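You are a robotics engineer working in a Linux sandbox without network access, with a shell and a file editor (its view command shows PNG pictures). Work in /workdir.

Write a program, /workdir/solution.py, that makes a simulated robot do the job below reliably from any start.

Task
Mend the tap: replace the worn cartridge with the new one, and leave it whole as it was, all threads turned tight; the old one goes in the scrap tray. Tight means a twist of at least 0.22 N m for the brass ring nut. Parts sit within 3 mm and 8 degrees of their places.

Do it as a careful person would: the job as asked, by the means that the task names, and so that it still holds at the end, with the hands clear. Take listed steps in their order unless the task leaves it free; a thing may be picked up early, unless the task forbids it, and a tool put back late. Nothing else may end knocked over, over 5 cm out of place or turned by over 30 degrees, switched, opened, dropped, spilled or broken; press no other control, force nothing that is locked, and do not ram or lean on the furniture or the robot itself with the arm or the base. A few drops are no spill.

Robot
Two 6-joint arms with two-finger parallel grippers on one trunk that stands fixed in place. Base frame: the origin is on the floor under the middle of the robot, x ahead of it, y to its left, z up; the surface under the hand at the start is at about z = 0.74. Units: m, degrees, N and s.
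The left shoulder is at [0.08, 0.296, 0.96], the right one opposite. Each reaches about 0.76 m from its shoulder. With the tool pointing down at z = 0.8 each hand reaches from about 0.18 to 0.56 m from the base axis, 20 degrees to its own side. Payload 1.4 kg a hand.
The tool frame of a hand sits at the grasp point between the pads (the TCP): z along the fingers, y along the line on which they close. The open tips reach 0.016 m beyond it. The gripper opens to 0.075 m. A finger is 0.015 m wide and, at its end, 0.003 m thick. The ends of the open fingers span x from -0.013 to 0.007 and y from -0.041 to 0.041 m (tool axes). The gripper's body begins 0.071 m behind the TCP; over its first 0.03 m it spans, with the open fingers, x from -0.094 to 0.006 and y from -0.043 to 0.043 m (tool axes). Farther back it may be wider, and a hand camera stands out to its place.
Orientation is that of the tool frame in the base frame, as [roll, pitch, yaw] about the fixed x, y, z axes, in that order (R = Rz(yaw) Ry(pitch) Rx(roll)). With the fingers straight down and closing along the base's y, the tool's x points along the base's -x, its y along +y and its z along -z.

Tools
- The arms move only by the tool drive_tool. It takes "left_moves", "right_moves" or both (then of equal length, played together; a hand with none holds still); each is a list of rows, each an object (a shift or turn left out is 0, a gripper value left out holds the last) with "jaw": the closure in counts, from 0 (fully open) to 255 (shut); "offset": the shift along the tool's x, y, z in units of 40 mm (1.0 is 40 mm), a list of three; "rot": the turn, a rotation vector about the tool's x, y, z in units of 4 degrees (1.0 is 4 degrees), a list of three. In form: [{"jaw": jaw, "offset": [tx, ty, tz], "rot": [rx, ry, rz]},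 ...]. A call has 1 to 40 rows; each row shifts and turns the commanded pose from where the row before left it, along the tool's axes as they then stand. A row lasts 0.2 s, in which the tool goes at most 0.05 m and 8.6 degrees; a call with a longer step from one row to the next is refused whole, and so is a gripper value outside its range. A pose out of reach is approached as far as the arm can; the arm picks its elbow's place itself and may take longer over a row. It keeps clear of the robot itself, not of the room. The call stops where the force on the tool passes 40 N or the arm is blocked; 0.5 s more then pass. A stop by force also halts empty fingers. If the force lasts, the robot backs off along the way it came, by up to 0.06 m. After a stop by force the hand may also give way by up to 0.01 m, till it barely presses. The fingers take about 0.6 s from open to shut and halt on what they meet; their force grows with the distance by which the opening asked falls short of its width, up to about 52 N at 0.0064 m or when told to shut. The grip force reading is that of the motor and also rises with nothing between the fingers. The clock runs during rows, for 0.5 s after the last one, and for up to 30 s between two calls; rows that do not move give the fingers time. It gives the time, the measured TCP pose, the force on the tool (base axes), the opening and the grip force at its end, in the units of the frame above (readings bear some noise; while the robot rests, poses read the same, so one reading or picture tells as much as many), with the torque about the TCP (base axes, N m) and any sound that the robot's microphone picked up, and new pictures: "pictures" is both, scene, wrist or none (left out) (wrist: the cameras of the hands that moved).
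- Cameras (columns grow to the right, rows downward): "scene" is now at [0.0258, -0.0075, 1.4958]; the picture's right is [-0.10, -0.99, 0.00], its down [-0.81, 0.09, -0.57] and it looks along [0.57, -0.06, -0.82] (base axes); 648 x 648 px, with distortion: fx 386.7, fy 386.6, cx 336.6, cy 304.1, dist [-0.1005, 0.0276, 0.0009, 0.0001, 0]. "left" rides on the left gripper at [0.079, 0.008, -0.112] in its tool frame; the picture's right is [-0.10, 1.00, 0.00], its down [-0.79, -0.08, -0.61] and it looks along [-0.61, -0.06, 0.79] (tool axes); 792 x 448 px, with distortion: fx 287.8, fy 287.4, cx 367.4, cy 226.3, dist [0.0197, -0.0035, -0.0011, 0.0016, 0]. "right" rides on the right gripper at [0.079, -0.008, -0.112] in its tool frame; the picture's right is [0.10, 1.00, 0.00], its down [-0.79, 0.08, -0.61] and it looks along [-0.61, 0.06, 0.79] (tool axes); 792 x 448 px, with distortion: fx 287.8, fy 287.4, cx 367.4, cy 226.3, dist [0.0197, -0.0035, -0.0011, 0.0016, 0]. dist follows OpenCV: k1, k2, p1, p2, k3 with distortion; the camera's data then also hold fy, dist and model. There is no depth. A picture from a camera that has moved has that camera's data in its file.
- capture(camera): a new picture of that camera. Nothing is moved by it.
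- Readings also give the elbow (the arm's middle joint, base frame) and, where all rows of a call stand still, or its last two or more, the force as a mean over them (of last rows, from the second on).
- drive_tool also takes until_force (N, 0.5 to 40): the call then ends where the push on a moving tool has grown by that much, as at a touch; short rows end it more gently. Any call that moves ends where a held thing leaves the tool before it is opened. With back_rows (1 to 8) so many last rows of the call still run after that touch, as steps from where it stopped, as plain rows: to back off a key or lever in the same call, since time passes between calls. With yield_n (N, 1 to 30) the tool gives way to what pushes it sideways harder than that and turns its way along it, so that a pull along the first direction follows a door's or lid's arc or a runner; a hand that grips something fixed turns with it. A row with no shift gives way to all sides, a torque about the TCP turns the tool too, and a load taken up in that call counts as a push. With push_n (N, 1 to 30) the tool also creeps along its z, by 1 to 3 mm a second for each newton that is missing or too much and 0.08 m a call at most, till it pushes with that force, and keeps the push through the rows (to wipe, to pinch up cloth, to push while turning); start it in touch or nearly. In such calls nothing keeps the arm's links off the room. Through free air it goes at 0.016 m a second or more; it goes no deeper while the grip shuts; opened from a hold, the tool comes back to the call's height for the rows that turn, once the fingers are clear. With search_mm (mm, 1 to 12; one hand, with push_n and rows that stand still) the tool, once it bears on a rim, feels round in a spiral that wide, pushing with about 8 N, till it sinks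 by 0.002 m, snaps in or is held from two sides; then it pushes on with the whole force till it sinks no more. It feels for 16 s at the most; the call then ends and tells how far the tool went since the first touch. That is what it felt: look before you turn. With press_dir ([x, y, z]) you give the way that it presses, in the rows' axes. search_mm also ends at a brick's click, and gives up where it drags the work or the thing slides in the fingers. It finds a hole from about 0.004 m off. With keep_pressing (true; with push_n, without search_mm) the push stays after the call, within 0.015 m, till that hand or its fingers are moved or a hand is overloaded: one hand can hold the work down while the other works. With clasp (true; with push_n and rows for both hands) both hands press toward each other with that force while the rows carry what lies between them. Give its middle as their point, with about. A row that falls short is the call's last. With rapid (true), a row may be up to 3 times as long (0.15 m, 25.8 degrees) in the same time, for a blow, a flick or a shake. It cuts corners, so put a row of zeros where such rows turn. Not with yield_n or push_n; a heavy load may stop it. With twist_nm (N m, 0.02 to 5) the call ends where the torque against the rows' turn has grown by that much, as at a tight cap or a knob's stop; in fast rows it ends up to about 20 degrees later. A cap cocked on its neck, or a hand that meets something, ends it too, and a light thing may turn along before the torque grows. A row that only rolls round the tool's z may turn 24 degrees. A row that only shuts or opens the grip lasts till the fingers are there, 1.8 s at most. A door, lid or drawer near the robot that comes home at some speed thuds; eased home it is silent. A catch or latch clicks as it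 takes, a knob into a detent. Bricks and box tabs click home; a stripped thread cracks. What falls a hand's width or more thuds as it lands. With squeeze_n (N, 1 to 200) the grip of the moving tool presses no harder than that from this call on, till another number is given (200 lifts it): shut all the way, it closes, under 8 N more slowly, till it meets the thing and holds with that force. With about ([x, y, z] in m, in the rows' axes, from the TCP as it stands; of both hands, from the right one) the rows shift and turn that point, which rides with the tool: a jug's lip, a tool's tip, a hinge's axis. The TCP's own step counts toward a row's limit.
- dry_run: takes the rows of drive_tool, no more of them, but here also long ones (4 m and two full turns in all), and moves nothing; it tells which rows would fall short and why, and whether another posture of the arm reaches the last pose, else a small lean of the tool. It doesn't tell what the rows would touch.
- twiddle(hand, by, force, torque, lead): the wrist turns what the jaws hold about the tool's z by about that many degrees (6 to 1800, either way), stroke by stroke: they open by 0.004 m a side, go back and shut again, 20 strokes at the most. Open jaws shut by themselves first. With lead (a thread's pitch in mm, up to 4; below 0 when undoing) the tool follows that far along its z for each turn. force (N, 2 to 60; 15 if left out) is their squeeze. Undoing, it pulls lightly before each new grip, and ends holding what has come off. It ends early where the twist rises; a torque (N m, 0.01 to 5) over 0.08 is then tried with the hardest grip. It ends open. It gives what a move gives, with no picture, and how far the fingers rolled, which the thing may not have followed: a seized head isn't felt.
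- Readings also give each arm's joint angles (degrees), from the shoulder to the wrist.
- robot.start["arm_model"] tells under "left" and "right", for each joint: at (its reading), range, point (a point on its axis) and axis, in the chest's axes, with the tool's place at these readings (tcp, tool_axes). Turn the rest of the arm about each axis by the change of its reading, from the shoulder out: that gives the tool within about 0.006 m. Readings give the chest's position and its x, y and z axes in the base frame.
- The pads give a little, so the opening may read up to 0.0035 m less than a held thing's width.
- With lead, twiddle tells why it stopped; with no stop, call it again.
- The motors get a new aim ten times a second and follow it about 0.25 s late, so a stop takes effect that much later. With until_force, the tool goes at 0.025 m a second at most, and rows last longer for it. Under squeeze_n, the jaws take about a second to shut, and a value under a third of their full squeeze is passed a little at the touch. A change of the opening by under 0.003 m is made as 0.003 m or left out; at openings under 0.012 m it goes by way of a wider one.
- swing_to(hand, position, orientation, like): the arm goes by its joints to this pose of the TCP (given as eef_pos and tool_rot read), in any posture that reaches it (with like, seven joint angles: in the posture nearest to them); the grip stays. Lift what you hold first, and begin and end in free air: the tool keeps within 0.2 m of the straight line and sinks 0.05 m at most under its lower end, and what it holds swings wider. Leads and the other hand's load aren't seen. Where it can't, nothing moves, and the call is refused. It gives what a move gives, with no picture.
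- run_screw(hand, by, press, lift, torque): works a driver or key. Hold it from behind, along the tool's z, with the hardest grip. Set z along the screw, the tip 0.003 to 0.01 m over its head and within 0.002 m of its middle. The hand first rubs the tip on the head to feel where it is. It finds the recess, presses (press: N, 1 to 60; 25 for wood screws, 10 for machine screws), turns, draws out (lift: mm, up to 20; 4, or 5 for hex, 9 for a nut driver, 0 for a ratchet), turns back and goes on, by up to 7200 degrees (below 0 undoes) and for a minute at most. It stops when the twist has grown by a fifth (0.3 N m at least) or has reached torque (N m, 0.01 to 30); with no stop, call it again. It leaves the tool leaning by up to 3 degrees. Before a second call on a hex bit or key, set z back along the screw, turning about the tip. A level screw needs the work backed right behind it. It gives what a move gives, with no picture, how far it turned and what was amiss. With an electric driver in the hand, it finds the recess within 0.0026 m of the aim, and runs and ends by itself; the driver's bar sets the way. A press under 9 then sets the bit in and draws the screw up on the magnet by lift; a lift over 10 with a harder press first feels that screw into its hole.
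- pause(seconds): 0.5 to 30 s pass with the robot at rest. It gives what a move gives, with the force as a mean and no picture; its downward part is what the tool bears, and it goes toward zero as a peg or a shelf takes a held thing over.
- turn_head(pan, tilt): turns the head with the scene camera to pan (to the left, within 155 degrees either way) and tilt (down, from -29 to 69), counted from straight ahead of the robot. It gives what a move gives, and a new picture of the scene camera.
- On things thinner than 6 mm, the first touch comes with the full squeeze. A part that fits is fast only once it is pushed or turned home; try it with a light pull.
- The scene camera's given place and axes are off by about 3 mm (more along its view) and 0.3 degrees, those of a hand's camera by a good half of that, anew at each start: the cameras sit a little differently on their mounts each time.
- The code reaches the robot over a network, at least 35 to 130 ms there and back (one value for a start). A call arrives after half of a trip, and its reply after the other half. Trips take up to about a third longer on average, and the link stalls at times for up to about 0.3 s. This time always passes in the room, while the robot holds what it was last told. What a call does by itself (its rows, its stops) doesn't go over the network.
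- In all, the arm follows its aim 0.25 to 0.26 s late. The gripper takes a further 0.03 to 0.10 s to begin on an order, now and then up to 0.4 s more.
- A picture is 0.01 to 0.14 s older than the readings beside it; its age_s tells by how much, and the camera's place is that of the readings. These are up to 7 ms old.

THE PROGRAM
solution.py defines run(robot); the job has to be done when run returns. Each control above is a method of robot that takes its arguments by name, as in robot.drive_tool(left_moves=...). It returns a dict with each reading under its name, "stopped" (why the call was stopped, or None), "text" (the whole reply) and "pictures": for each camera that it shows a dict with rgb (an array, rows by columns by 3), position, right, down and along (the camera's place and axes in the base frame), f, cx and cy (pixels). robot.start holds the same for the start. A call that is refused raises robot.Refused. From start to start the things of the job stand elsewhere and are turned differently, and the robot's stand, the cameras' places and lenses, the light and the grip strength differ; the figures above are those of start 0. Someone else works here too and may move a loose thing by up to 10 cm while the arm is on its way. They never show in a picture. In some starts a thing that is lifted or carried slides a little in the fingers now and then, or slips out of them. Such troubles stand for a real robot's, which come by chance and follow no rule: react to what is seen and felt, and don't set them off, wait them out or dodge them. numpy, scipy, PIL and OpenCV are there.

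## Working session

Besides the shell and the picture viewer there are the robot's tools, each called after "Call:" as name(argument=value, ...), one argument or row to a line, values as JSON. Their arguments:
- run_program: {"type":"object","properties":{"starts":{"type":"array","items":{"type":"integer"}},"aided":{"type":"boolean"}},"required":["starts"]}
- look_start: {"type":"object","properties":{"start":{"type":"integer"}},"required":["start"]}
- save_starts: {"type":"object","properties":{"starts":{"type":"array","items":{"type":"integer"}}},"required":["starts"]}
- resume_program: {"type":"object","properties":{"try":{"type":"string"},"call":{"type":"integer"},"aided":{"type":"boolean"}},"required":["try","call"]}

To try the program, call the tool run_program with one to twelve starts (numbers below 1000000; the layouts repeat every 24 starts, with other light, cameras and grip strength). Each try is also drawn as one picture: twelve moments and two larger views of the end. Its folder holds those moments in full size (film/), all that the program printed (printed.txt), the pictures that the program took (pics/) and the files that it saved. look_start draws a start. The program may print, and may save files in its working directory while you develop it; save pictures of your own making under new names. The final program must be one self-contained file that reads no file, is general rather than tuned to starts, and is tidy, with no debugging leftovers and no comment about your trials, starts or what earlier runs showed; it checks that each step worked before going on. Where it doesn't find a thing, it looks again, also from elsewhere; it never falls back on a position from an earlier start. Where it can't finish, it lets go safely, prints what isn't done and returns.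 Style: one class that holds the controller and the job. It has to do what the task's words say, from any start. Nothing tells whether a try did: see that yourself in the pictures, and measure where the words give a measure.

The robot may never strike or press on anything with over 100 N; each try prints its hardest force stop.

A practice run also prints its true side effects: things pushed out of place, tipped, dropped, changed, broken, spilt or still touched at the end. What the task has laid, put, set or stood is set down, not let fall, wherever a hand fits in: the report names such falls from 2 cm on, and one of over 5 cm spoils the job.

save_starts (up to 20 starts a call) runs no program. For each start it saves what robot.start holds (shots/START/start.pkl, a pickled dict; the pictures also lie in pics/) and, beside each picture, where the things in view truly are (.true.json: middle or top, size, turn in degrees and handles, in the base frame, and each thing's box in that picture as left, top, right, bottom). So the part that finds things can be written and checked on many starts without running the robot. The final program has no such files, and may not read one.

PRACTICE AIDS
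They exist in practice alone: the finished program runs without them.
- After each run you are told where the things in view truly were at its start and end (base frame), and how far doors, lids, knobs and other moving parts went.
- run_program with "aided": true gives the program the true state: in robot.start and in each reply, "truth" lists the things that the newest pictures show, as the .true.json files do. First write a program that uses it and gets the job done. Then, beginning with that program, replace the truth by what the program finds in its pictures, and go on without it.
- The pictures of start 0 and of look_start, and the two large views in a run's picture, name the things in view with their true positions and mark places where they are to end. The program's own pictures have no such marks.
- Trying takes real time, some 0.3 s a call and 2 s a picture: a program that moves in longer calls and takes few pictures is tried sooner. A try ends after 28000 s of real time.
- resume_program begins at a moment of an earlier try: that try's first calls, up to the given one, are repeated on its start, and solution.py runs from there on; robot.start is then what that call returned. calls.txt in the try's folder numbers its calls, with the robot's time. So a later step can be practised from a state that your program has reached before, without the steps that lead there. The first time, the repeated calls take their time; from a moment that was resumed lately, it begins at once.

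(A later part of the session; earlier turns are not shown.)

```bash
cd /workdir; cat src/f_job.py
```

```text
    # ------------------------------------------------------------ picking and placing

    def seat(self, part):
        """Where a part's foot is on the tap, and the bearing of its lever arm or key there."""
        return self.tap.p + part.seat * UP, self.tap.yaw + (0 if part is self.lever else KEY_SLOT)

    def note_seated(self, part):
        part.p, part.yaw = self.seat(part)
        part.where = "tap"

    def tool_for(self, arm, foot, R):
        """The tool pose that gives the held part this pose."""
        axes = R @ arm.hold[1].T
        return foot - axes @ arm.hold[0], axes

    def grasp(self, arm, part):
        """Shut the fingers on a part at its noted pose, and check that they hold it."""
        self.send(arm, [], opening=0, rest=1, squeeze_n=FULL_SQUEEZE)
        if abs(arm.opening - part.width) > 3.5 * MM:
            self.send(arm, [], opening=self.gape(part))
            if part.where == "tap" and self.height_over_seat(part, 0.4) == np.inf:
                part.where = "lost"
            raise RuntimeError(f"the fingers missed the {part.name}")
        p, R = self.tool(arm)
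        arm.hold = arm.taken = R.T @ (part.p - p) * [1, 0, 1], R.T @ spin(Z, part.yaw)
        arm.part = part
        if part.where == "table":
            part.where, self.key_missed = "hand", []

    def release(self, arm, where):
        part = arm.part
        self.relax(arm)
        part.p, R = self.held_pose(arm)
        part.yaw, part.where, arm.part = bearing(R[:, X]), where, None
        self.send(arm, [], opening=self.gape(part))
        if where == "tap":
            self.note_seated(part)
        else:
            part.p[Z] = TABLE

    def lose(self, arm):
        part, arm.part = arm.part, None
        if part.where == "hand":
            part.p, part.where = np.r_[self.tool(arm)[0][:2], TABLE], "lost"
        raise RuntimeError(f"the {part.name} slipped out of the fingers")

    def find(self, arm, item):
        """Find a thing again: from where the hand is (then True is returned), from elsewhere, or by the head.

        What the head finds is a guess, which isn't made twice unless a hand bears it out.
        """
        def seen(radius):
            view = self.snap(arm)
            if arm.part:
                self.sight_held(arm, view)
            if length(self.tool(arm)[0] - self.tap.p) < 0.22:
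                self.sight_tap(arm, view)
            return self.sight_thing(view, item, item.p, radius, arm)

        in_view = seen(0.13)
        if in_view or any(self.go_to_see(arm, item.p, 0.3, turn) and seen(0.22) for turn in (0, 60, -60, 100, -100)):
            item.guesses = []
            return in_view
        for view in self.scene_views():
            for near, radius in ((item.p, 0.3), WORKSPACE):
                if self.sight_thing(view, item, near, radius, doubted=item.guesses):
                    item.guesses.append(item.p)
                    return False
        item.where, item.guesses = "lost", []
        raise RuntimeError(f"the {item.name} is nowhere to be seen")

    def pick(self, arm, part, onward):
        """Take a part from the table; onward() gives the cost of each grip for what is to follow.

        Tells whether it was taken, which it isn't if, seen from near by, no grip suits.
        """
        def grip(height=0.0):
            return grip_place(part, part.p + height * UP, R)

        hovered, lying = None, part.lying
        for _ in range(6):
            costs = self.pick_costs(arm, part) + onward()
            heading, tilt = self.cheapest(costs + self.shunned)
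            R = pointing(heading, tilt)
            if costs.min() > IMPOSSIBLE:
                return False
            if hovered and length(grip() - hovered[0]) < 0.025 and length(to_vector(R @ hovered[1].T)) < 30:
                break
            hovered = grip(), R
            self.travel(arm, self.reach(arm, grip(HOVER), R), self.gape(part))
            in_view = self.find(arm, part)
            if part.lying is not lying:
                raise RuntimeError(f"the {part.name} is another way up than it seemed")
        else:
            return False
        self.shunned += 0.3 * np.exp(-(wrap(HEADINGS - heading) / 25) ** 2 - ((TILTS - tilt) / 12) ** 2)
        if not in_view:
            self.travel(arm, self.reach(arm, grip(HOVER), R))
        self.settle(arm, grip(part.bulk[:, 4].max() - part.grip + 0.017), R, 2.5 * MM)
        expected = part.p
        seen = self.sight_thing(self.snap(arm), part, part.p, 0, arm)
        if length(part.p - expected) > 0.01 or not (seen or self.distance(expected + 0.07 * UP, expected) < 0.04):
            self.rise(arm, grip(HOVER)[Z] - TABLE)
            raise RuntimeError(f"the {part.name} is no longer where it was")
        self.settle(arm, grip(), R, 1.5 * MM)
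        self.sight_thing(self.snap(arm), part, part.p, 0, arm)
        self.settle(arm, grip(), R)
        self.grasp(arm, part)
        self.shunned = 0
        self.draw_away(arm)
        self.rise(arm, grip(HOVER)[Z] - TABLE)
        self.sight_held(arm, self.snap(arm))
        return True

    def draw_away(self, arm):
        """Where the held part stands close to something, shift it aside before it is lifted."""
        p, R = self.tool(arm)
        shifts = np.r_[[(0, 0, 4)], drum(10, 4)[::4]] * MM
        room = self.clearance(self.hand_points(arm, arm.opening), p + shifts, R)
        if room[0] < 6 * MM:
            self.glide(arm, p + shifts[np.argmax(room)], R)

    def hold_costs(self, arm, foot, spare=None):
        """The cost of standing the held part at a place, for every heading; and the part's yaws there."""
        yaws = HEADINGS[:, 0] + 90 - bearing(arm.hold[1][Y])
        p, R = self.tool_for(arm, foot, spin(Z, yaws))
        return self.pose_costs(arm, arm.part, p, R, foot if spare is None else spare), yaws

    def set_down(self, arm, foot, yaw):
        """Lower the held part until what is beneath bears it, let go and lift the hand."""
        p, R = self.tool_for(arm, foot, spin(Z, yaw))
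        self.settle(arm, p + 12 * MM * UP, R, 2 * MM, tries=3)
        if self.sink(arm, p - 20 * MM * UP, R):
            raise RuntimeError(f"nothing bears the {arm.part.name}")
        self.release(arm, "table")
        self.rise(arm, p[Z] - TABLE + HOVER)

    def is_bare(self, arm, spot):
        view = self.snap(arm)
        self.sight_held(arm, view)
        pixels = project(view, table_grid(spot, 0.04, 4 * MM))
        return sample(tone(view, "not table"), pixels).mean() < 0.06

    def come_over_spot(self, arm, taker, ways):
        """Carry the held part over a free spot that suits the arm which will take it from there.

        ways(spot) gives the costs of the ways to set it down there, and the tool's pose over the spot for each.
        Returns the spot and the number of the way.
        """
        for _ in range(5):
            spots = self.spots[self.distance(self.spots) > 0.06]
            reach = {a.name: length((spots - a.base)[:, :2]) for a in self.arms}
            effort = (abs(reach[arm.name] - 0.36) + abs(reach[taker.name] - 0.36)
                      + 3 * np.maximum(0.10 - self.distance(spots), 0))
            if taker is arm:
                effort += 0.7 * length(spots - self.tap.p) + 0.5 * np.maximum(0.6 - np.max(list(reach.values()), 0), 0)
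            spot = spots[min(np.argsort(effort)[:90:6], key=lambda index: ways(spots[index])[0].min() + 5 * effort[index])]
            costs, p, R = ways(spot)
            way = costs.argmin()
            self.travel(arm, self.reach(arm, p[way], R[way]))
            if self.is_bare(arm, spot):
                return spot, way
            self.spots = self.spots[length(self.spots - spot) > 0.05]
        raise RuntimeError(f"there is no free spot for the {arm.part.name}")

    def park(self, arm, taker, facing=None):
        """Stand the held part on a free spot; with facing, its x is to point that way from the taker's line of reach."""
        def ways(spot):
            costs, yaws = self.hold_costs(arm, spot)
            if facing is not None:
                costs = costs + 0.03 * np.maximum(abs(wrap(yaws - bearing(spot - taker.base) - facing)) - 20, 0)
            return costs, *self.tool_for(arm, spot + HOVER * UP, spin(Z, yaws))

        spot, way = self.come_over_spot(arm, taker, ways)
        self.set_down(arm, spot, self.hold_costs(arm, spot)[1][way])

    def use(self, arm):
        """Get the other arm out of the way, and let this one learn its errors if it hasn't yet."""
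        for other in self.arms:
            if other is not arm:
                self.go_home(other)
        if not arm.calibrated:
            self.calibrate(arm, 1)

    def fetch(self, part, takers, onward, facing=None):
        """Have one of these arms hold a part with a grip that suits onward(arm).

        Where none can, the part is first moved to a handier spot, by whichever arm gets at it.
        """
        for _ in range(5):
            best = lambda arm: (self.pick_costs(arm, part) + onward(arm)).min()
            taker = min(takers, key=best)
            if best(taker) < IMPOSSIBLE:
                self.use(taker)
                if self.pick(taker, part, lambda: onward(taker)):
                    return taker
                continue
            taker = min(takers, key=lambda arm: onward(arm).min())
            mover = min(self.arms, key=lambda arm: self.pick_costs(arm, part).min() + 2 * (arm is not taker))
            self.use(mover)
            if self.pick(mover, part, lambda: self.turning_costs(mover, part, facing)):
                self.park(mover, taker, facing)
        raise RuntimeError(f"no grip suits the {part.name}")

    def turning_costs(self, arm, part, facing):
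        """What each grip costs for standing a part down again with its key facing a given way."""
        if facing is None:
            return 0
        roll = abs(wrap(HEADINGS - part.yaw + facing))
        return 0.02 * np.maximum(roll - 70, 0) + 1.0 * (abs(np.sin(np.radians(HEADINGS - part.yaw))) > 0.8)

    # ------------------------------------------------------------ work on the tap

    def tap_costs(self, part):
        """What each grip costs for taking a part off the tap or putting it on, as it will point there."""
        foot, yaw = self.seat(part)
        costs = self.grip_costs(self.main, part, foot, lift=part.clear - part.seat)
        costs += IMPOSSIBLE * (TILTS > 35)
        turn = np.radians(HEADINGS - yaw)
        if part is self.lever:
            return costs + IMPOSSIBLE * ((abs(np.sin(turn)) > 0.6) | (np.cos(turn) < 0)) + abs(np.sin(turn))
        if part is self.new:
            return costs + IMPOSSIBLE * (np.cos(turn) > -0.7) + abs(np.sin(turn))
        if part is self.nut:
            ahead = abs(wrap(HEADINGS[:, 0] - bearing(foot - self.main.base))) < 90
            return costs + self.grip_costs(self.main, part, foot, lift=6 * MM)[ahead].max(0)
        return costs

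    def onward_to_tap(self, part):
        """The same costs, counted by the grip on the part as it stands on the table."""
        costs = self.tap_costs(part)
        if not part.period:
            return costs.min(0)
        return np.roll(costs, round(wrap(part.yaw - self.seat(part)[1]) / 10), axis=0)

    def go_over_tap(self, p, R, opening=None):
        """Travel to a pose from which the tap is worked on, and look."""
        arm = self.main
        self.travel(arm, self.reach(arm, p, R), opening)
        self.look(arm)

    def servo(self, p, R, tolerance=1 * MM):
        """Bring the open hand to a pose at the tap, checking by the plate."""
        for _ in range(3):
            self.settle(self.main, p, R, tolerance)
            if self.look(self.main) and length(self.tool(self.main)[0] - p) < 1.5 * tolerance:
                return
        if length(self.tool(self.main)[0] - p) > 5 * MM:
            raise RuntimeError("the hand can't be brought to the tap")

    def pull_off(self, part):
        """Take hold of a push-fitted part and pull, harder and harder, till it comes off."""
        arm = self.main
        R = pointing(*self.cheapest(self.tap_costs(part)))
        p = grip_place(part, part.p, R)
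        self.go_over_tap(self.tap.p + OVER_TAP * UP, R, self.gape(part))
        self.servo(p, R)
        self.grasp(arm, part)
        self.look(arm)
        for newtons in (8, 12, 15, 18, 21, 24, 27, 31, 35, 39):
            self.push(arm, -newtons)
            if self.tool(arm)[0][Z] > p[Z] + 12 * MM:
                return self.lift_clear(p, R)
        self.release(arm, "tap")
        raise RuntimeError(f"the {part.name} doesn't come off")

    def lift_clear(self, p, R):
        """Lift the held part, now free, off the tap; p and R are the tool's pose at the seat."""
        arm = self.main
        arm.part.where = "hand"
        self.relax(arm)
        self.glide(arm, p + (arm.part.clear - arm.part.seat + 8 * MM) * UP, R, stride=0.012)
        self.look(arm)

    def nut_foot(self):
        return self.tap.p + (self.nut.seat + THREAD_PITCH * self.nut_undone / 360) * UP

    def nut_pose(self, heading, tilt):
        R = pointing(heading, tilt)
        return grip_place(self.nut, self.nut_foot(), R), R

    def wind(self, start, end, tilt, turn=7.8, **options):
        """Turn the hand about the tap's axis from one heading to another."""
        arm = self.main
        path = [arm.q] + [self.reach(arm, *self.nut_pose(heading, tilt)) for heading in np.linspace(start, end, 30)[1:]]
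        self.follow(arm, self.paced(arm, np.array(path), 0.01, turn), free=not arm.part, **options)

    def heading(self, arm):
        """The hand's heading, counted within half a turn of the arm's swing."""
        return arm.q[0] + wrap(bearing(self.tool(arm)[1][:, Y]) - 90 - arm.q[0])

    def stroke_ends(self):
        swing = bearing(self.tap.p - self.main.base)
        return swing - 95, swing + 95

    def grip_nut(self, heading):
        """Take hold of the nut on its thread with the hand at this heading; returns the hand's tilt."""
        arm, nut = self.main, self.nut
        tilt = self.cheapest(self.tap_costs(nut))[1]
        p, R = self.nut_pose(heading, tilt)
        if length(self.tool(arm)[0] - p) > 0.015:
            self.go_over_tap(self.tap.p + OVER_TAP * UP, R, OPEN)
            self.settle(arm, p, R, 2 * MM)
        else:
            self.wind(self.heading(arm), heading, tilt)
        self.look(arm)
        self.settle(arm, p, R, 1.5 * MM, tries=3)
        nut.p = self.nut_foot()
        self.grasp(arm, nut)
        return tilt

    def nut_lifts(self):
        """Pull lightly at the held nut and, if it is free of its thread, lift it off."""
        arm = self.main
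        p, R = self.tool(arm)
        for newtons in (7, 12):
            self.push(arm, -newtons)
            if self.tool(arm)[0][Z] > p[Z] + 4 * MM:
                self.nut_undone = THREAD_LENGTH
                self.lift_clear(p, R)
                return True
        return False

    def unscrew(self):
        """Undo the ring nut stroke by stroke, till a light pull lifts it."""
        arm = self.main
        low, high = self.stroke_ends()
        for _ in range(12):
            self.wind(low, high, self.grip_nut(low))
            self.nut_undone = min(self.nut_undone + self.heading(arm) - low, THREAD_LENGTH)
            if self.nut_undone > THREAD_LENGTH / 2 and self.nut_lifts():
                return
            self.release(arm, "tap")
        raise RuntimeError("the ring nut doesn't come off")

    def align(self, foot, R):
        """Bring the held part to a pose over the tap, by pictures of it and the plate together."""
        arm = self.main
        seen = []
        for _ in range(4):
            self.settle(arm, *self.tool_for(arm, foot, R), 0.7 * MM, tries=4)
            seen.append(self.look(arm))
            error = difference(*self.held_pose(arm), foot, R)
            if seen[-1] and length(error[:3] * [1, 1, 0.3]) < 0.9 * MM:
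                break
        if not any(seen):
            raise RuntimeError(f"the {arm.part.name} can't be seen in the fingers")
        if length(error[:2]) > 7 * MM or length(error[3:5]) > 4:
            raise RuntimeError(f"this grip doesn't bring the {arm.part.name} over the tap")

    def wiggle(self, place, R):
        """Bear lightly on the held part, twist it to and fro, and lead it round a place in a spiral."""
        arm = self.main
        foot = np.r_[place[:2], self.held_pose(arm)[0][Z]]
        u = np.linspace(0, 1, 25)[1:]
        feet = foot + apply(spin(Z, 900 * u), np.outer(np.sin(np.pi * u), [2.5 * MM, 0, 0]))
        turns = spin(Z, (6 if arm.part.period else 10) * np.sin(6 * np.pi * u)) @ R
        self.follow(arm, [self.reach(arm, *self.tool_for(arm, *pose)) for pose in zip(feet, turns)], free=False, load=4)

    def offer(self, part, depth):
        """Lower the held part onto the tap till its foot is at this height, feeling round if it stalls.

        Returns the tool's pose for the part on its seat.
        """
        arm = self.main
        foot, yaw = self.seat(part)
        if not part.period:
            costs, yaws = self.hold_costs(arm, foot + (part.clear - part.seat - 0.03) * UP)
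            aside = abs(wrap(HEADINGS[:, 0] - self.stroke_ends()[1])) if part is self.nut else 0
            yaw = yaws[np.argmin(costs + 0.02 * aside)]
        self.go_over_tap(*self.tool_for(arm, self.tap.p + (part.clear + 0.015) * UP, spin(Z, yaw)))
        self.settle(arm, *self.tool_for(arm, self.tap.p + part.clear * UP, spin(Z, yaw)), 2 * MM)
        for ahead, aside, twist in OFFERS:
            place = self.tap.p + spin(Z, self.heading(arm)) @ [ahead * MM, aside * MM, 0]
            R = spin(Z, yaw + twist)
            self.align(place + (part.rim + 5 * MM) * UP, R)
            for wiggles in range(3):
                if wiggles:
                    self.wiggle(place, R)
                if self.sink(arm, *self.tool_for(arm, place + depth * UP, R)):
                    return self.tool_for(arm, place + part.seat * UP, R)
            self.relax(arm)
        self.lift_clear(*self.tool_for(arm, foot, spin(Z, yaw)))
        raise RuntimeError(f"the {part.name} doesn't go on")

    def press(self):
        """Bear down harder and harder, till something snaps home."""
        arm = self.main
        for newtons in (10, 15, 19, 23, 27):
            if "snap" not in arm.heard:
                self.push(arm, newtons)

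    def is_home(self, part):
        """The dome and the lever snap home; the cartridge, which doesn't, is judged by its height."""
        return "snap" in self.main.heard if part is not self.new else abs(self.height_over_seat(part)) < 4.5 * MM

    def push_on(self, part):
        """Fit the held part and press it down with the fingers that hold it."""
        arm = self.main
        arm.heard = ""
        p, R = self.offer(part, part.seat + 8 * MM)
        part.where = "tap"
        self.sink(arm, p, R)
        self.press()
        self.release(arm, "tap")

    def press_on_top(self, part):
        """Press a part that sits on the tap home with the fingertips."""
        arm = self.main
        R = pointing(*self.cheapest(self.tap_costs(part)))
        p = self.seat(part)[0] + part.crown * UP - R @ FINGERTIPS
        self.rise(arm, OVER_TAP)
        self.go_over_tap(self.tap.p + OVER_TAP * UP, R, part.hole)
        self.servo(p + 15 * MM * UP, R)
        self.sink(arm, p - 5 * MM * UP, R)
        self.press()
        if "snap" not in arm.heard:
            self.send(arm, [], rest=15, push_n=30)
        self.relax(arm)
        self.rise(arm, OVER_TAP)
        self.send(arm, [], opening=self.gape(part))

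    def tighten(self):
        """Turn the held nut on by small steps; tells whether it got tight."""
        arm = self.main
        for _ in range(12):
            self.send(arm, [arm.aim + [0, 0, 0, 0, 0, 1.2]], rest=2)
            if arm.wrench[5] > TIGHT:
                return True
        return False

    def turn_down(self, tilt):
        """Give the held nut one stroke down its thread; tells whether it got tight."""
        arm = self.main
        start = self.heading(arm)
        self.wind(start, self.stroke_ends()[0], tilt, 7.8 if self.nut_undone > 350 else 4.5, twist_nm=0.25)
        self.nut_undone = max(self.nut_undone - (start - self.heading(arm)), 0)
        return (arm.stopped or arm.wrench[5] > 0.2) and self.tighten()

    def start_nut(self):
        """Set the held ring nut on its thread and turn it till it has caught."""
        arm, nut = self.main, self.nut
        for _ in range(3):
            self.nut_undone = THREAD_LENGTH
            p, R = self.offer(nut, nut.seat + 10 * MM)
            self.wiggle(self.tap.p, R @ arm.hold[1])
            self.sink(arm, p - 5 * MM * UP, R)
            nut.where = "tap"
            self.turn_down(tilt_of(R))
            if not self.nut_lifts():
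                return self.release(arm, "tap")
        raise RuntimeError("the ring nut doesn't catch its thread")

    def screw_down(self):
        """Turn the ring nut down its thread till it is tight; tells whether it then sits on its seat."""
        for _ in range(14):
            tilt = self.grip_nut(self.stroke_ends()[1])
            tight = self.turn_down(tilt)
            self.release(self.main, "tap")
            if tight:
                return self.nut_undone < 0.4 * THREAD_LENGTH and abs(self.height_over_seat(self.nut)) < 3 * MM
        return False

    # ------------------------------------------------------------ the job

    def take_off(self, part):
        if part.where == "tap":
            self.unscrew() if part is self.nut else self.pull_off(part)
        if part.where == "hand" and part is not self.worn:
            self.park(self.main, self.main)

    def scrap(self, part):
        """Stand a part in the tray, passing it to the other arm by way of the table if need be."""
        def spots():
            return self.tray.p + block((0, -0.022, 0.022), (0,), (self.tray.floor,)) @ spin(Z, self.tray.yaw).T

        def onward(arm):
            return np.min([self.grip_costs(arm, part, spot, spare=self.tray.p) for spot in spots()], axis=(0, 1))

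        looked = False
        for _ in range(8):
            if part.where == "table" and covers(self.tray, part.p):
                return
            arm = next((arm for arm in self.arms if arm.part is part), None) or self.fetch(part, self.arms, onward)
            costs, yaws = map(np.array, zip(*(self.hold_costs(arm, spot, self.tray.p) for spot in spots())))
            best = np.unravel_index(np.argmin(costs + [[0], [0.3], [0.3]]), costs.shape)
            spot, yaw = spots()[best[0]], yaws[best]
            if costs[best] > IMPOSSIBLE:
                self.park(arm, min(self.arms, key=lambda arm: onward(arm).min()))
                looked = False
            elif looked and length((self.held_pose(arm)[0] - spot)[:2]) < 0.03:
                self.set_down(arm, spot, yaw)
                self.find(arm, self.tray)
                self.find(arm, part)
                looked = False
            else:
                self.travel(arm, self.reach(arm, *self.tool_for(arm, spot + HOVER * UP, spin(Z, yaw))))
                self.find(arm, self.tray)
                looked = True
        raise RuntimeError("the hand doesn't get over the tray")

    def put_on(self, part):
        """Fit a part and make sure that it is home; one that isn't comes off again."""
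        if part.where == "table":
            facing = {self.new.name: 180, self.lever.name: 0}.get(part.name)
            self.fetch(part, [self.main], lambda arm: self.onward_to_tap(part), facing)
        if part.where == "hand":
            self.start_nut() if part is self.nut else self.push_on(part)
        if part is self.nut:
            home = self.screw_down()
        elif not (home := self.is_home(part)):
            self.press_on_top(part)
            home = self.is_home(part)
        if not home:
            self.take_off(part)
            raise RuntimeError(f"the {part.name} didn't go home")
        self.rise(self.main, OVER_TAP)

    def let_go(self):
        """Empty the hands, safely, and lift them clear of the things."""
        for arm in self.arms:
            if arm.part and arm.part.where == "tap":
                self.release(arm, "tap")
            if not arm.part:
                self.send(arm, [], opening=max(arm.opening, 58 * MM))
            self.rise(arm, OVER_TAP)
            if arm.part:
                self.park(arm, arm)

    def retrieve_all(self):
        for item in (self.tray, *self.parts):
            if item.where == "lost" or item.lying and item is not self.worn:
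                self.retrieve(item)

    def recover(self):
        self.let_go()
        self.retrieve_all()

    def retrieve(self, item):
        """Find a lost thing. Take it off the tap if it has fallen onto it; stand it up if it lies and is still needed."""
        arm = min(self.arms, key=lambda arm: length(self.tool(arm)[0] - item.p))
        if item is not self.tray and length((item.p - self.tap.p)[:2]) < 0.04 and not item.lying:
            self.go_over_tap(self.tap.p + OVER_TAP * UP, pointing(*self.cheapest(self.tap_costs(item))), OPEN)
            height = self.height_over_seat(item, 0.4)
            if height < np.inf:
                self.note_seated(item)
                item.p[Z] += height
                self.pull_off(item)
                return self.park(self.main, self.main)
        self.find(arm, item)
        item.where = "table"
        if item.lying and item is not self.worn:
            self.stand_up(item)

    def stand_up(self, part):
        """Take a lying part, and set it down so nearly upright that it tips onto its foot."""
        def onward(arm):
            return IMPOSSIBLE * ((TILTS < remedy.least_tilt) | (abs(wrap(HEADINGS - part.yaw - remedy.turn)) > 10))

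        def poses(spot):
            """The tool's poses through the moves, for every heading."""
            ahead, up, tilt, lean = np.transpose([np.add(remedy.moves[0], (0, 35, 0, 0)), *remedy.moves])
            R = spin(Z, HEADINGS) @ spin(X, lean) @ pointing(0, taken_at + tilt)
            return spot + apply(spin(Z, HEADINGS), np.c_[ahead, 0 * up, up] * MM) - R @ PAD, R

        def ways(spot):
            p, R = poses(spot)
            return self.pose_costs(Record(**{**vars(arm), "part": None}), part, p, R, None).max(1), p[:, 0], R[:, 0]

        remedy = part.lying
        arm = self.fetch(part, self.arms, onward, facing=remedy.turn)
        taken_at = tilt_of(self.tool(arm)[1])
        spot, way = self.come_over_spot(arm, self.main, ways)
        p, R = (moves[way] for moves in poses(spot))
        self.settle(arm, p[1], R[1], 2 * MM, tries=3)
        self.send(arm, [], rest=3, squeeze_n=LIGHT_SQUEEZE)
        for pose in zip(p[2:], R[2:]):
            self.glide(arm, *pose, stride=0.008, free=False)
        self.sink(arm, p[-1] - 15 * MM * UP, R[-1])
        self.release(arm, "lost")
        self.glide(arm, p[-1] - R[-1] @ (40 * MM * UP), R[-1])
        self.rise(arm, OVER_TAP)
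        part.p = spot
        self.find(arm, part)
        part.where = "table"
        if part.lying:
            raise RuntimeError(f"the {part.name} didn't stand up")

    def steps(self):
        """The job as a list of (name, method, arguments)."""
        steps = [("finding the things", self.survey), ("measuring the arm's errors", self.get_ready)]
        steps += [(f"taking the {part.name} off", self.take_off, part) for part in (self.lever, self.dome, self.nut, self.worn)]
        steps += [("scrapping the worn cartridge", self.scrap, self.worn)]
        steps += [(f"fitting the {part.name}", self.put_on, part) for part in (self.new, self.nut, self.dome, self.lever)]
        return steps + [("getting the hands clear", self.withdraw)]

    def get_ready(self):
        if not self.calibrate(self.main, 3):
            raise RuntimeError("the tap doesn't show in the hand's camera")
        self.retrieve_all()

    def withdraw(self):
        for arm in self.arms:
            self.go_home(arm)

    def attempt(self, name, method, *arguments, remedy=None):
        """Do one step, again after each setback and its remedy; tells whether it got done."""
        for setbacks in range(PATIENCE):
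            try:
                if setbacks and remedy:
                    remedy()
                method(*arguments)
                return True
            except (RuntimeError, self.robot.Refused) as error:
                print(f"Setback while {name}: {error}")
        return False

    def mend(self):
        steps = self.steps()
        while steps and self.attempt(*steps[0], remedy=self.recover):
            steps.pop(0)
        if steps:
            self.attempt("letting go", self.let_go)
            self.attempt("getting the hands clear", self.withdraw)
            print("Not done: " + "; ".join(step[0] for step in steps[:-1] or steps))
        else:
            print("The tap is mended.")


def run(robot):
    TapMender(robot).mend()
```

```bash
cd /workdir; cat src/a_geom.py src/b_shapes.py
```

```text
"""Mend a mixer tap: strip it, scrap the worn cartridge, fit the new one and rebuild it.

Lengths are metres and angles degrees, in the robot's base frame, unless a name says otherwise.
A pose is a position and a rotation matrix. A part's own frame sits in the middle of its foot,
with z up and x along its lever arm or key; the tap's frame has x along the spout.
"""
from types import SimpleNamespace as Record

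import cv2
import numpy as np
from scipy import ndimage
from scipy.spatial.transform import Rotation

X, Y, Z = 0, 1, 2
UP = np.array([0.0, 0.0, 1.0])
MM = 1e-3
TABLE = 0.74


# ---------------------------------------------------------------- geometry

def spin(axis, degrees):
    """Rotation matrices about a coordinate axis."""
    angle = np.radians(degrees)
    i, j = (axis + 1) % 3, (axis + 2) % 3
    R = np.zeros(np.shape(angle) + (3, 3))
    R[..., axis, axis] = 1
    R[..., i, i] = R[..., j, j] = np.cos(angle)
    R[..., j, i] = np.sin(angle)
    R[..., i, j] = -np.sin(angle)
    return R


def apply(R, v):
    return (R @ np.asarray(v, float)[..., None])[..., 0]


def to_vector(R):
    return np.degrees(Rotation.from_matrix(R).as_rotvec())


def to_matrix(vector):
    return Rotation.from_rotvec(np.radians(vector)).as_matrix()


def length(v):
    return np.linalg.norm(v, axis=-1)


def unit(v):
    return v / np.maximum(length(v), 1e-12)[..., None]


def wrap(degrees):
    return (degrees + 180) % 360 - 180


def bearing(v):
    return np.degrees(np.arctan2(v[..., Y], v[..., X]))


def pointing(heading, tilt=0.0):
    """Tool axes with the camera behind the heading and the fingers tilted forward along it."""
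    return spin(Z, heading) @ spin(Y, 180 - np.asarray(tilt, float))


def tilt_of(R):
    return -np.degrees(np.arcsin(R[..., Z, X]))


def nudged(p, R, x):
    """A pose shifted by x[:3] and turned about its own origin by the rotation vector x[3:]."""
    return p + x[:3], to_matrix(x[3:]) @ R


def difference(p, R, p0, R0):
    return np.r_[p - p0, to_vector(R @ R0.T)]


# ---------------------------------------------------------------- the arms
# Joints: swing, shoulder, elbow bend, wrist pitch, wrist side, roll; alike for both arms.

LINKS = np.array([0.264, 0.2522, 0.074])
SHOULDER_OFFSET = 0.02
TCP_FROM_WRIST = np.array([0.044, 0.0, 0.1663])
JOINT_LOW = np.array([-140.0, -85.0, 20.0, -70.0, -84.0, -116.0])
JOINT_HIGH = np.array([140.0, 114.0, 150.0, 97.0, 84.0, 116.0])
FRICTION = np.array([0.48, 0.85, 0.3, 0.38, 0.45, 0.4])     # how far a joint trails its aim
BACKLASH = np.array([0.18, 0, 0, 0, 0, 0])                  # how far a link trails its motor
STIFFNESS = np.array([75.0, 80.0, 80.0, 10.0, 10.0, 10.0])  # N m per radian


def forward(base, q):
    pitch = np.radians(np.cumsum(q[..., 1:4], axis=-1))
    out, up = SHOULDER_OFFSET + np.sin(pitch) @ LINKS, np.cos(pitch) @ LINKS
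    swing = spin(Z, q[..., 0])
    R = swing @ spin(Y, q[..., 1:4].sum(-1)) @ spin(X, q[..., 4]) @ spin(Z, q[..., 5])
    return base + apply(swing, np.stack([out, 0 * out, up], -1)) + apply(R, TCP_FROM_WRIST), R


def inverse(base, p, R):
    """Joints for tool poses, elbow up; the elbow comes out straight where a pose is too far."""
    wrist = p - apply(R, TCP_FROM_WRIST) - base
    swing = bearing(wrist)
    M = spin(Z, -swing) @ R
    pitch = np.arctan2(M[..., 0, 2], M[..., 2, 2]) % (2 * np.pi)
    side = -np.arcsin(np.clip(M[..., 1, 2], -1, 1))
    roll = np.arctan2(M[..., 1, 0], M[..., 1, 1])
    upper, fore, last = LINKS
    out = length(wrist[..., :2]) - SHOULDER_OFFSET - last * np.sin(pitch)
    up = wrist[..., Z] - last * np.cos(pitch)
    elbow = np.arccos(np.clip((out ** 2 + up ** 2 - upper ** 2 - fore ** 2) / (2 * upper * fore), -1, 1))
    shoulder = np.arctan2(out, up) - np.arctan2(fore * np.sin(elbow), upper + fore * np.cos(elbow))
    return np.degrees(np.stack([np.radians(swing), shoulder, elbow, pitch - shoulder - elbow, side, roll], -1))


def slack(q):
    """Degrees left to the nearest joint limit."""
    return np.minimum(q - JOINT_LOW, JOINT_HIGH - q).min(-1)


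# ---------------------------------------------------------------- the things (written in mm)
# A shape is a list of convex solids. The outline of a solid is looked for between its own tone
# and the one around it; it is hidden by other solids of the same layer or a higher one.
# Chrome sides mirror the table, so of chrome parts only the grey top is modelled.

def drum(radius, *heights):
    angles = np.radians(np.arange(0, 360, 7.5))
    return np.array([(radius * np.cos(a), radius * np.sin(a), z) for z in heights for a in angles])


def block(xs, ys, zs):
    return np.array([(x, y, z) for x in xs for y in ys for z in zs], float)


def solid(points, tone=None, around=None, layer=0, skirt=0, faces=None):
    return Record(points=points * MM, tone=tone, around=around or f"not {tone}", layer=layer,
                  skirt=skirt * MM, faces=faces)


def thing(name, shape, radius, waist, bulk, period=0, keyed=False, dotted=False, askew=90, **sizes):
    """A thing's model. waist: the height of its middle as it shows; period: the turn after which
    it looks the same (0 if round); bulk: rounded boxes (x, half length, half width, radius, top);
    keyed, dotted: whether it shows a key on its side, or the hot and cold dots on its top.
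    Parts also have: seat, the height of their foot on the tap; rim, that at which they stall if
    offered off-centre; clear, that at which they are free of the tap; grip, the height of the pads
    over their foot; width, between the fingers; askew, how far the hand may be turned from their x;
    and, for pressing on them with the fingertips, crown, the height of their top, and hole, the
    opening that straddles its middle.
    The tap and the tray have a floor, the height at which other things stand on or in them.
    """
    return Record(name=name, shape=shape, radius=radius * MM, waist=waist * MM, bulk=np.array(bulk) * MM,
                  period=period, keyed=keyed, dotted=dotted, askew=askew, lying=None, stances=[{}],
                  p=None, yaw=0.0, where="table", once_lost=False, guesses=[], **{k: v * MM for k, v in sizes.items()})


def tumbled(shape, middle, R, height):
    """A shape turned about the point so high on its axis, which comes to lie at the given height."""
    return [solid((body.points / MM - middle * UP) @ R.T + height * UP, body.tone, layer=body.layer) for body in shape]


def stance(shape, waist, bulk, grip, width, askew, **remedy):
    """A way in which a part may lie after a fall, with the remedy for it: the hand takes it with its heading
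    turned from the part's x, and with the least tilt or more; then, over a free spot, the pads go through
    the moves (how far ahead of the spot, how high, the change of tilt, and the lean to the right).
    """
    return dict(shape=shape, waist=waist * MM, bulk=np.array(bulk) * MM, grip=grip * MM, width=width * MM,
                askew=askew, period=360, keyed=False, dotted=False, lying=Record(**remedy))


def with_stances(part, *others):
    part.stances = [{key: getattr(part, key) for key in others[0]}, *others]
    return part


def covers(item, points):
    """Whether places lie over the tap's plate, or in the tray."""
    return (abs((points - item.p) @ spin(Z, item.yaw))[..., :2] < item.bulk[0, 1:3]).all(-1)


def boxes(item):
    """The corners of the rounded boxes that a thing fills, in its own frame."""
    ring = drum(1, 0)[3::6]
    return [np.concatenate([(x, 0, z) + np.sign(ring) * (half_length, half_width, 0) + radius * ring for z in (0, top)])
            for x, half_length, half_width, radius, top in item.bulk]


def tap_model():
    plate = solid(block((-74.7, 74.7), (-64.7, 64.7), (18,)), "plate", "table", skirt=18)
    bolt = np.r_[drum(8, 18, 19.5), drum(5.4, 24)]
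    bolts = [solid(bolt + (x, y, 0), "grey", "plate", layer=1) for x in (-60, 60) for y in (-50, 50)]
    body = solid(drum(28, 18, 85), layer=2)
    bulk = [(0, 75, 65, 0, 24), (0, 0, 0, 27, 85)]
    return thing("tap", [plate, *bolts, body], 70, 18, bulk, period=180, floor=18)


def tray_model():
    shape = [solid(np.r_[block((-63, 63), (-48, 48), (0,)), block((-65, 65), (-50, 50), (30,))], "red")]
    return thing("scrap tray", shape, 57, 15, [(0, 65, 50, 0, 30)], period=180, floor=4)


def lever_model():
    handle = solid(np.r_[block((6,), (-7.5, 7.5), (18,)), block((85,), (-7.5, 7.5), (31,))], "grey")
    lever = thing("lever", [solid(drum(20.3, 20), "grey"), handle], 20, 20, [(0, 0, 0, 21, 26), (45, 34, 0, 8, 33)],
                  period=360, dotted=True, askew=40, seat=114, rim=129, clear=139, grip=12, width=41, crown=26, hole=8)

    # From upside down, the handle is turned under; its tip stays on the table while the hub swivels in the pads.
    swivel = [(87 * np.sin(angle) - 86, 4 + 87 * np.cos(angle), tilt, 0)
              for angle, tilt in zip(np.radians(np.linspace(22, 78, 8)), np.linspace(-103, -60, 8))]
    shape = tumbled([solid(drum(20.3, 0), "grey", layer=1), handle], 12, spin(Y, -6) @ spin(X, 180), 12.7)
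    stances = [stance(shape, 25, [(0, 0, 0, 21, 27), (45, 34, 0, 8, 12)], grip=14.5, width=41, askew=40,
                      turn=0, least_tilt=40, moves=swivel)]
    for side in (1, -1):
        hub = drum(20.5, 0, 20)
        edge = np.r_[block((20,), (7.5 * side,), (17, 22.5)), block((85,), (7.5 * side,), (27.5, 33))]
        shape = tumbled([solid(hub[hub[:, Y] * side > 16], "grey", layer=1), solid(edge, "grey")],
                        12, spin(Y, 9) @ spin(X, 90 * side), 20.5)
        stances.append(stance(shape, 38, [(0, 21, 13, 0, 41), (45, 34, 12, 8, 30)], grip=31, width=25, askew=6,
                              turn=0, least_tilt=-15, moves=[(0, 38, 0, -50 * side)]))
    return with_stances(lever, *stances)


def dome_model():
    shape = [solid(drum(26, 30), "grey"), solid(drum(13.5, 34.2), "not grey", "grey", layer=1)]
    return thing("dome", shape, 26, 31, [(0, 0, 0, 27, 34)],
                 seat=75, rim=103, clear=139, grip=12, width=52.5, crown=34, hole=31)


def nut_model():
    return thing("ring nut", [solid(np.r_[drum(23.1, 0.5, 24.5), drum(21, 27)], "brass")], 24, 15, [(0, 0, 0, 24, 27)],
                 seat=76, rim=98, clear=139, grip=12, width=46)


def cartridge_model(name, colour, keyed):
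    shape = [solid(drum(17.5, 0, 32.6), colour), solid(drum(12, 32.6, 46), colour)]
    if keyed:
        shape += [solid(block((-4.5, 4.5), (-4.5, 4.5), (46, 66)), "grey", layer=1),
                  solid(block((17.2, 19.5), (-4, 4), (10, 31.5)), f"not {colour}", colour, layer=1, faces=(1, 0, 0))]
    cartridge = thing(name, shape, 19, 22, [(0, 0, 0, 19, 46), (0, 0, 0, 7, 66)], 360 * keyed, keyed,
                      seat=65, rim=85, clear=93, grip=32.5, width=34, crown=46, hole=15)
    return with_stances(cartridge, stance(tumbled(shape[:3], 22, spin(Y, 90), 17), 17, [(11, 33, 17, 0, 34)], grip=15,
                                          width=34, askew=6, turn=180, least_tilt=45, moves=[(0, 37, -70, 0)]))


SPOUT = np.array([(28, 0, 50), (150, 0, 80), (168, 0, 74), (172, 0, 56)]) * MM      # along its axis
SPOUT_RADIUS = 11 * MM
KEY_SLOT = -90                                              # bearing of the key's slot from the spout
THREAD_PITCH = 1.5 * MM
THREAD_LENGTH = 1080                                        # degrees from the nut's seat till it is free
OVER_TAP = 168 * MM                                         # height at which the empty hand clears the tap
OPEN = 75 * MM
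PAD = np.array([1.5, 0, 8]) * MM                            # the middle of the pads, in the tool frame
FINGERTIPS = np.array([1.5, 0, 16]) * MM


def grip_place(part, foot, R):
    """Where the TCP is when the pads hold a part that stands at a place."""
    return foot + part.grip * UP - R @ PAD


def hand_solids(opening):
    """The fingers' ends and roots and the gripper's body, as points in the tool frame."""
    half = opening / 2 / MM
    sections = [block((front, back), (half, half + thick), (z,)) for z, front, back, thick in (
        (16, -3, 6, 3.5), (0, -15, 8, 7), (-17, -30, 10, 11), (-28, -47, 10, 15), (-36, -62, 10, 19),
        (-42, -78, 10, 23), (-47, -94, 10, 26), (-71, -94, 10, 26))]
    fingers = [np.concatenate(piece) * [1, side, 1] for piece in (sections[:4], sections[3:]) for side in (1, -1)]
    return [points * MM for points in (*fingers, block((-94, -40, 12), (-48, 0, 48), (-67, -97)))]


def tubes(chain, radius):
    """Hulls round the stretches between these points."""
    ball = np.r_[drum(1, -0.45, 0.45), drum(0.5, -1, 1)] * radius
    return [np.r_[a + ball, b + ball] for a, b in zip(chain, chain[1:])]


def arm_solids(base, q):
    """Generous hulls round an arm's upper arm, forearm and hand."""
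    pitch = np.radians(np.cumsum(q[1:3]))
    links = np.c_[np.sin(pitch), [0, 0], np.cos(pitch)] * LINKS[:2, None] @ spin(Z, q[0]).T
    return tubes([base - 0.05 * UP, *(base + np.cumsum(links, axis=0)), forward(base, q)[0]], 0.07)


WRIST = np.r_[block((45, 100), (-25, 25), (-100,)), block((-100, 10), (-50, 50), (-200,))] * MM
```

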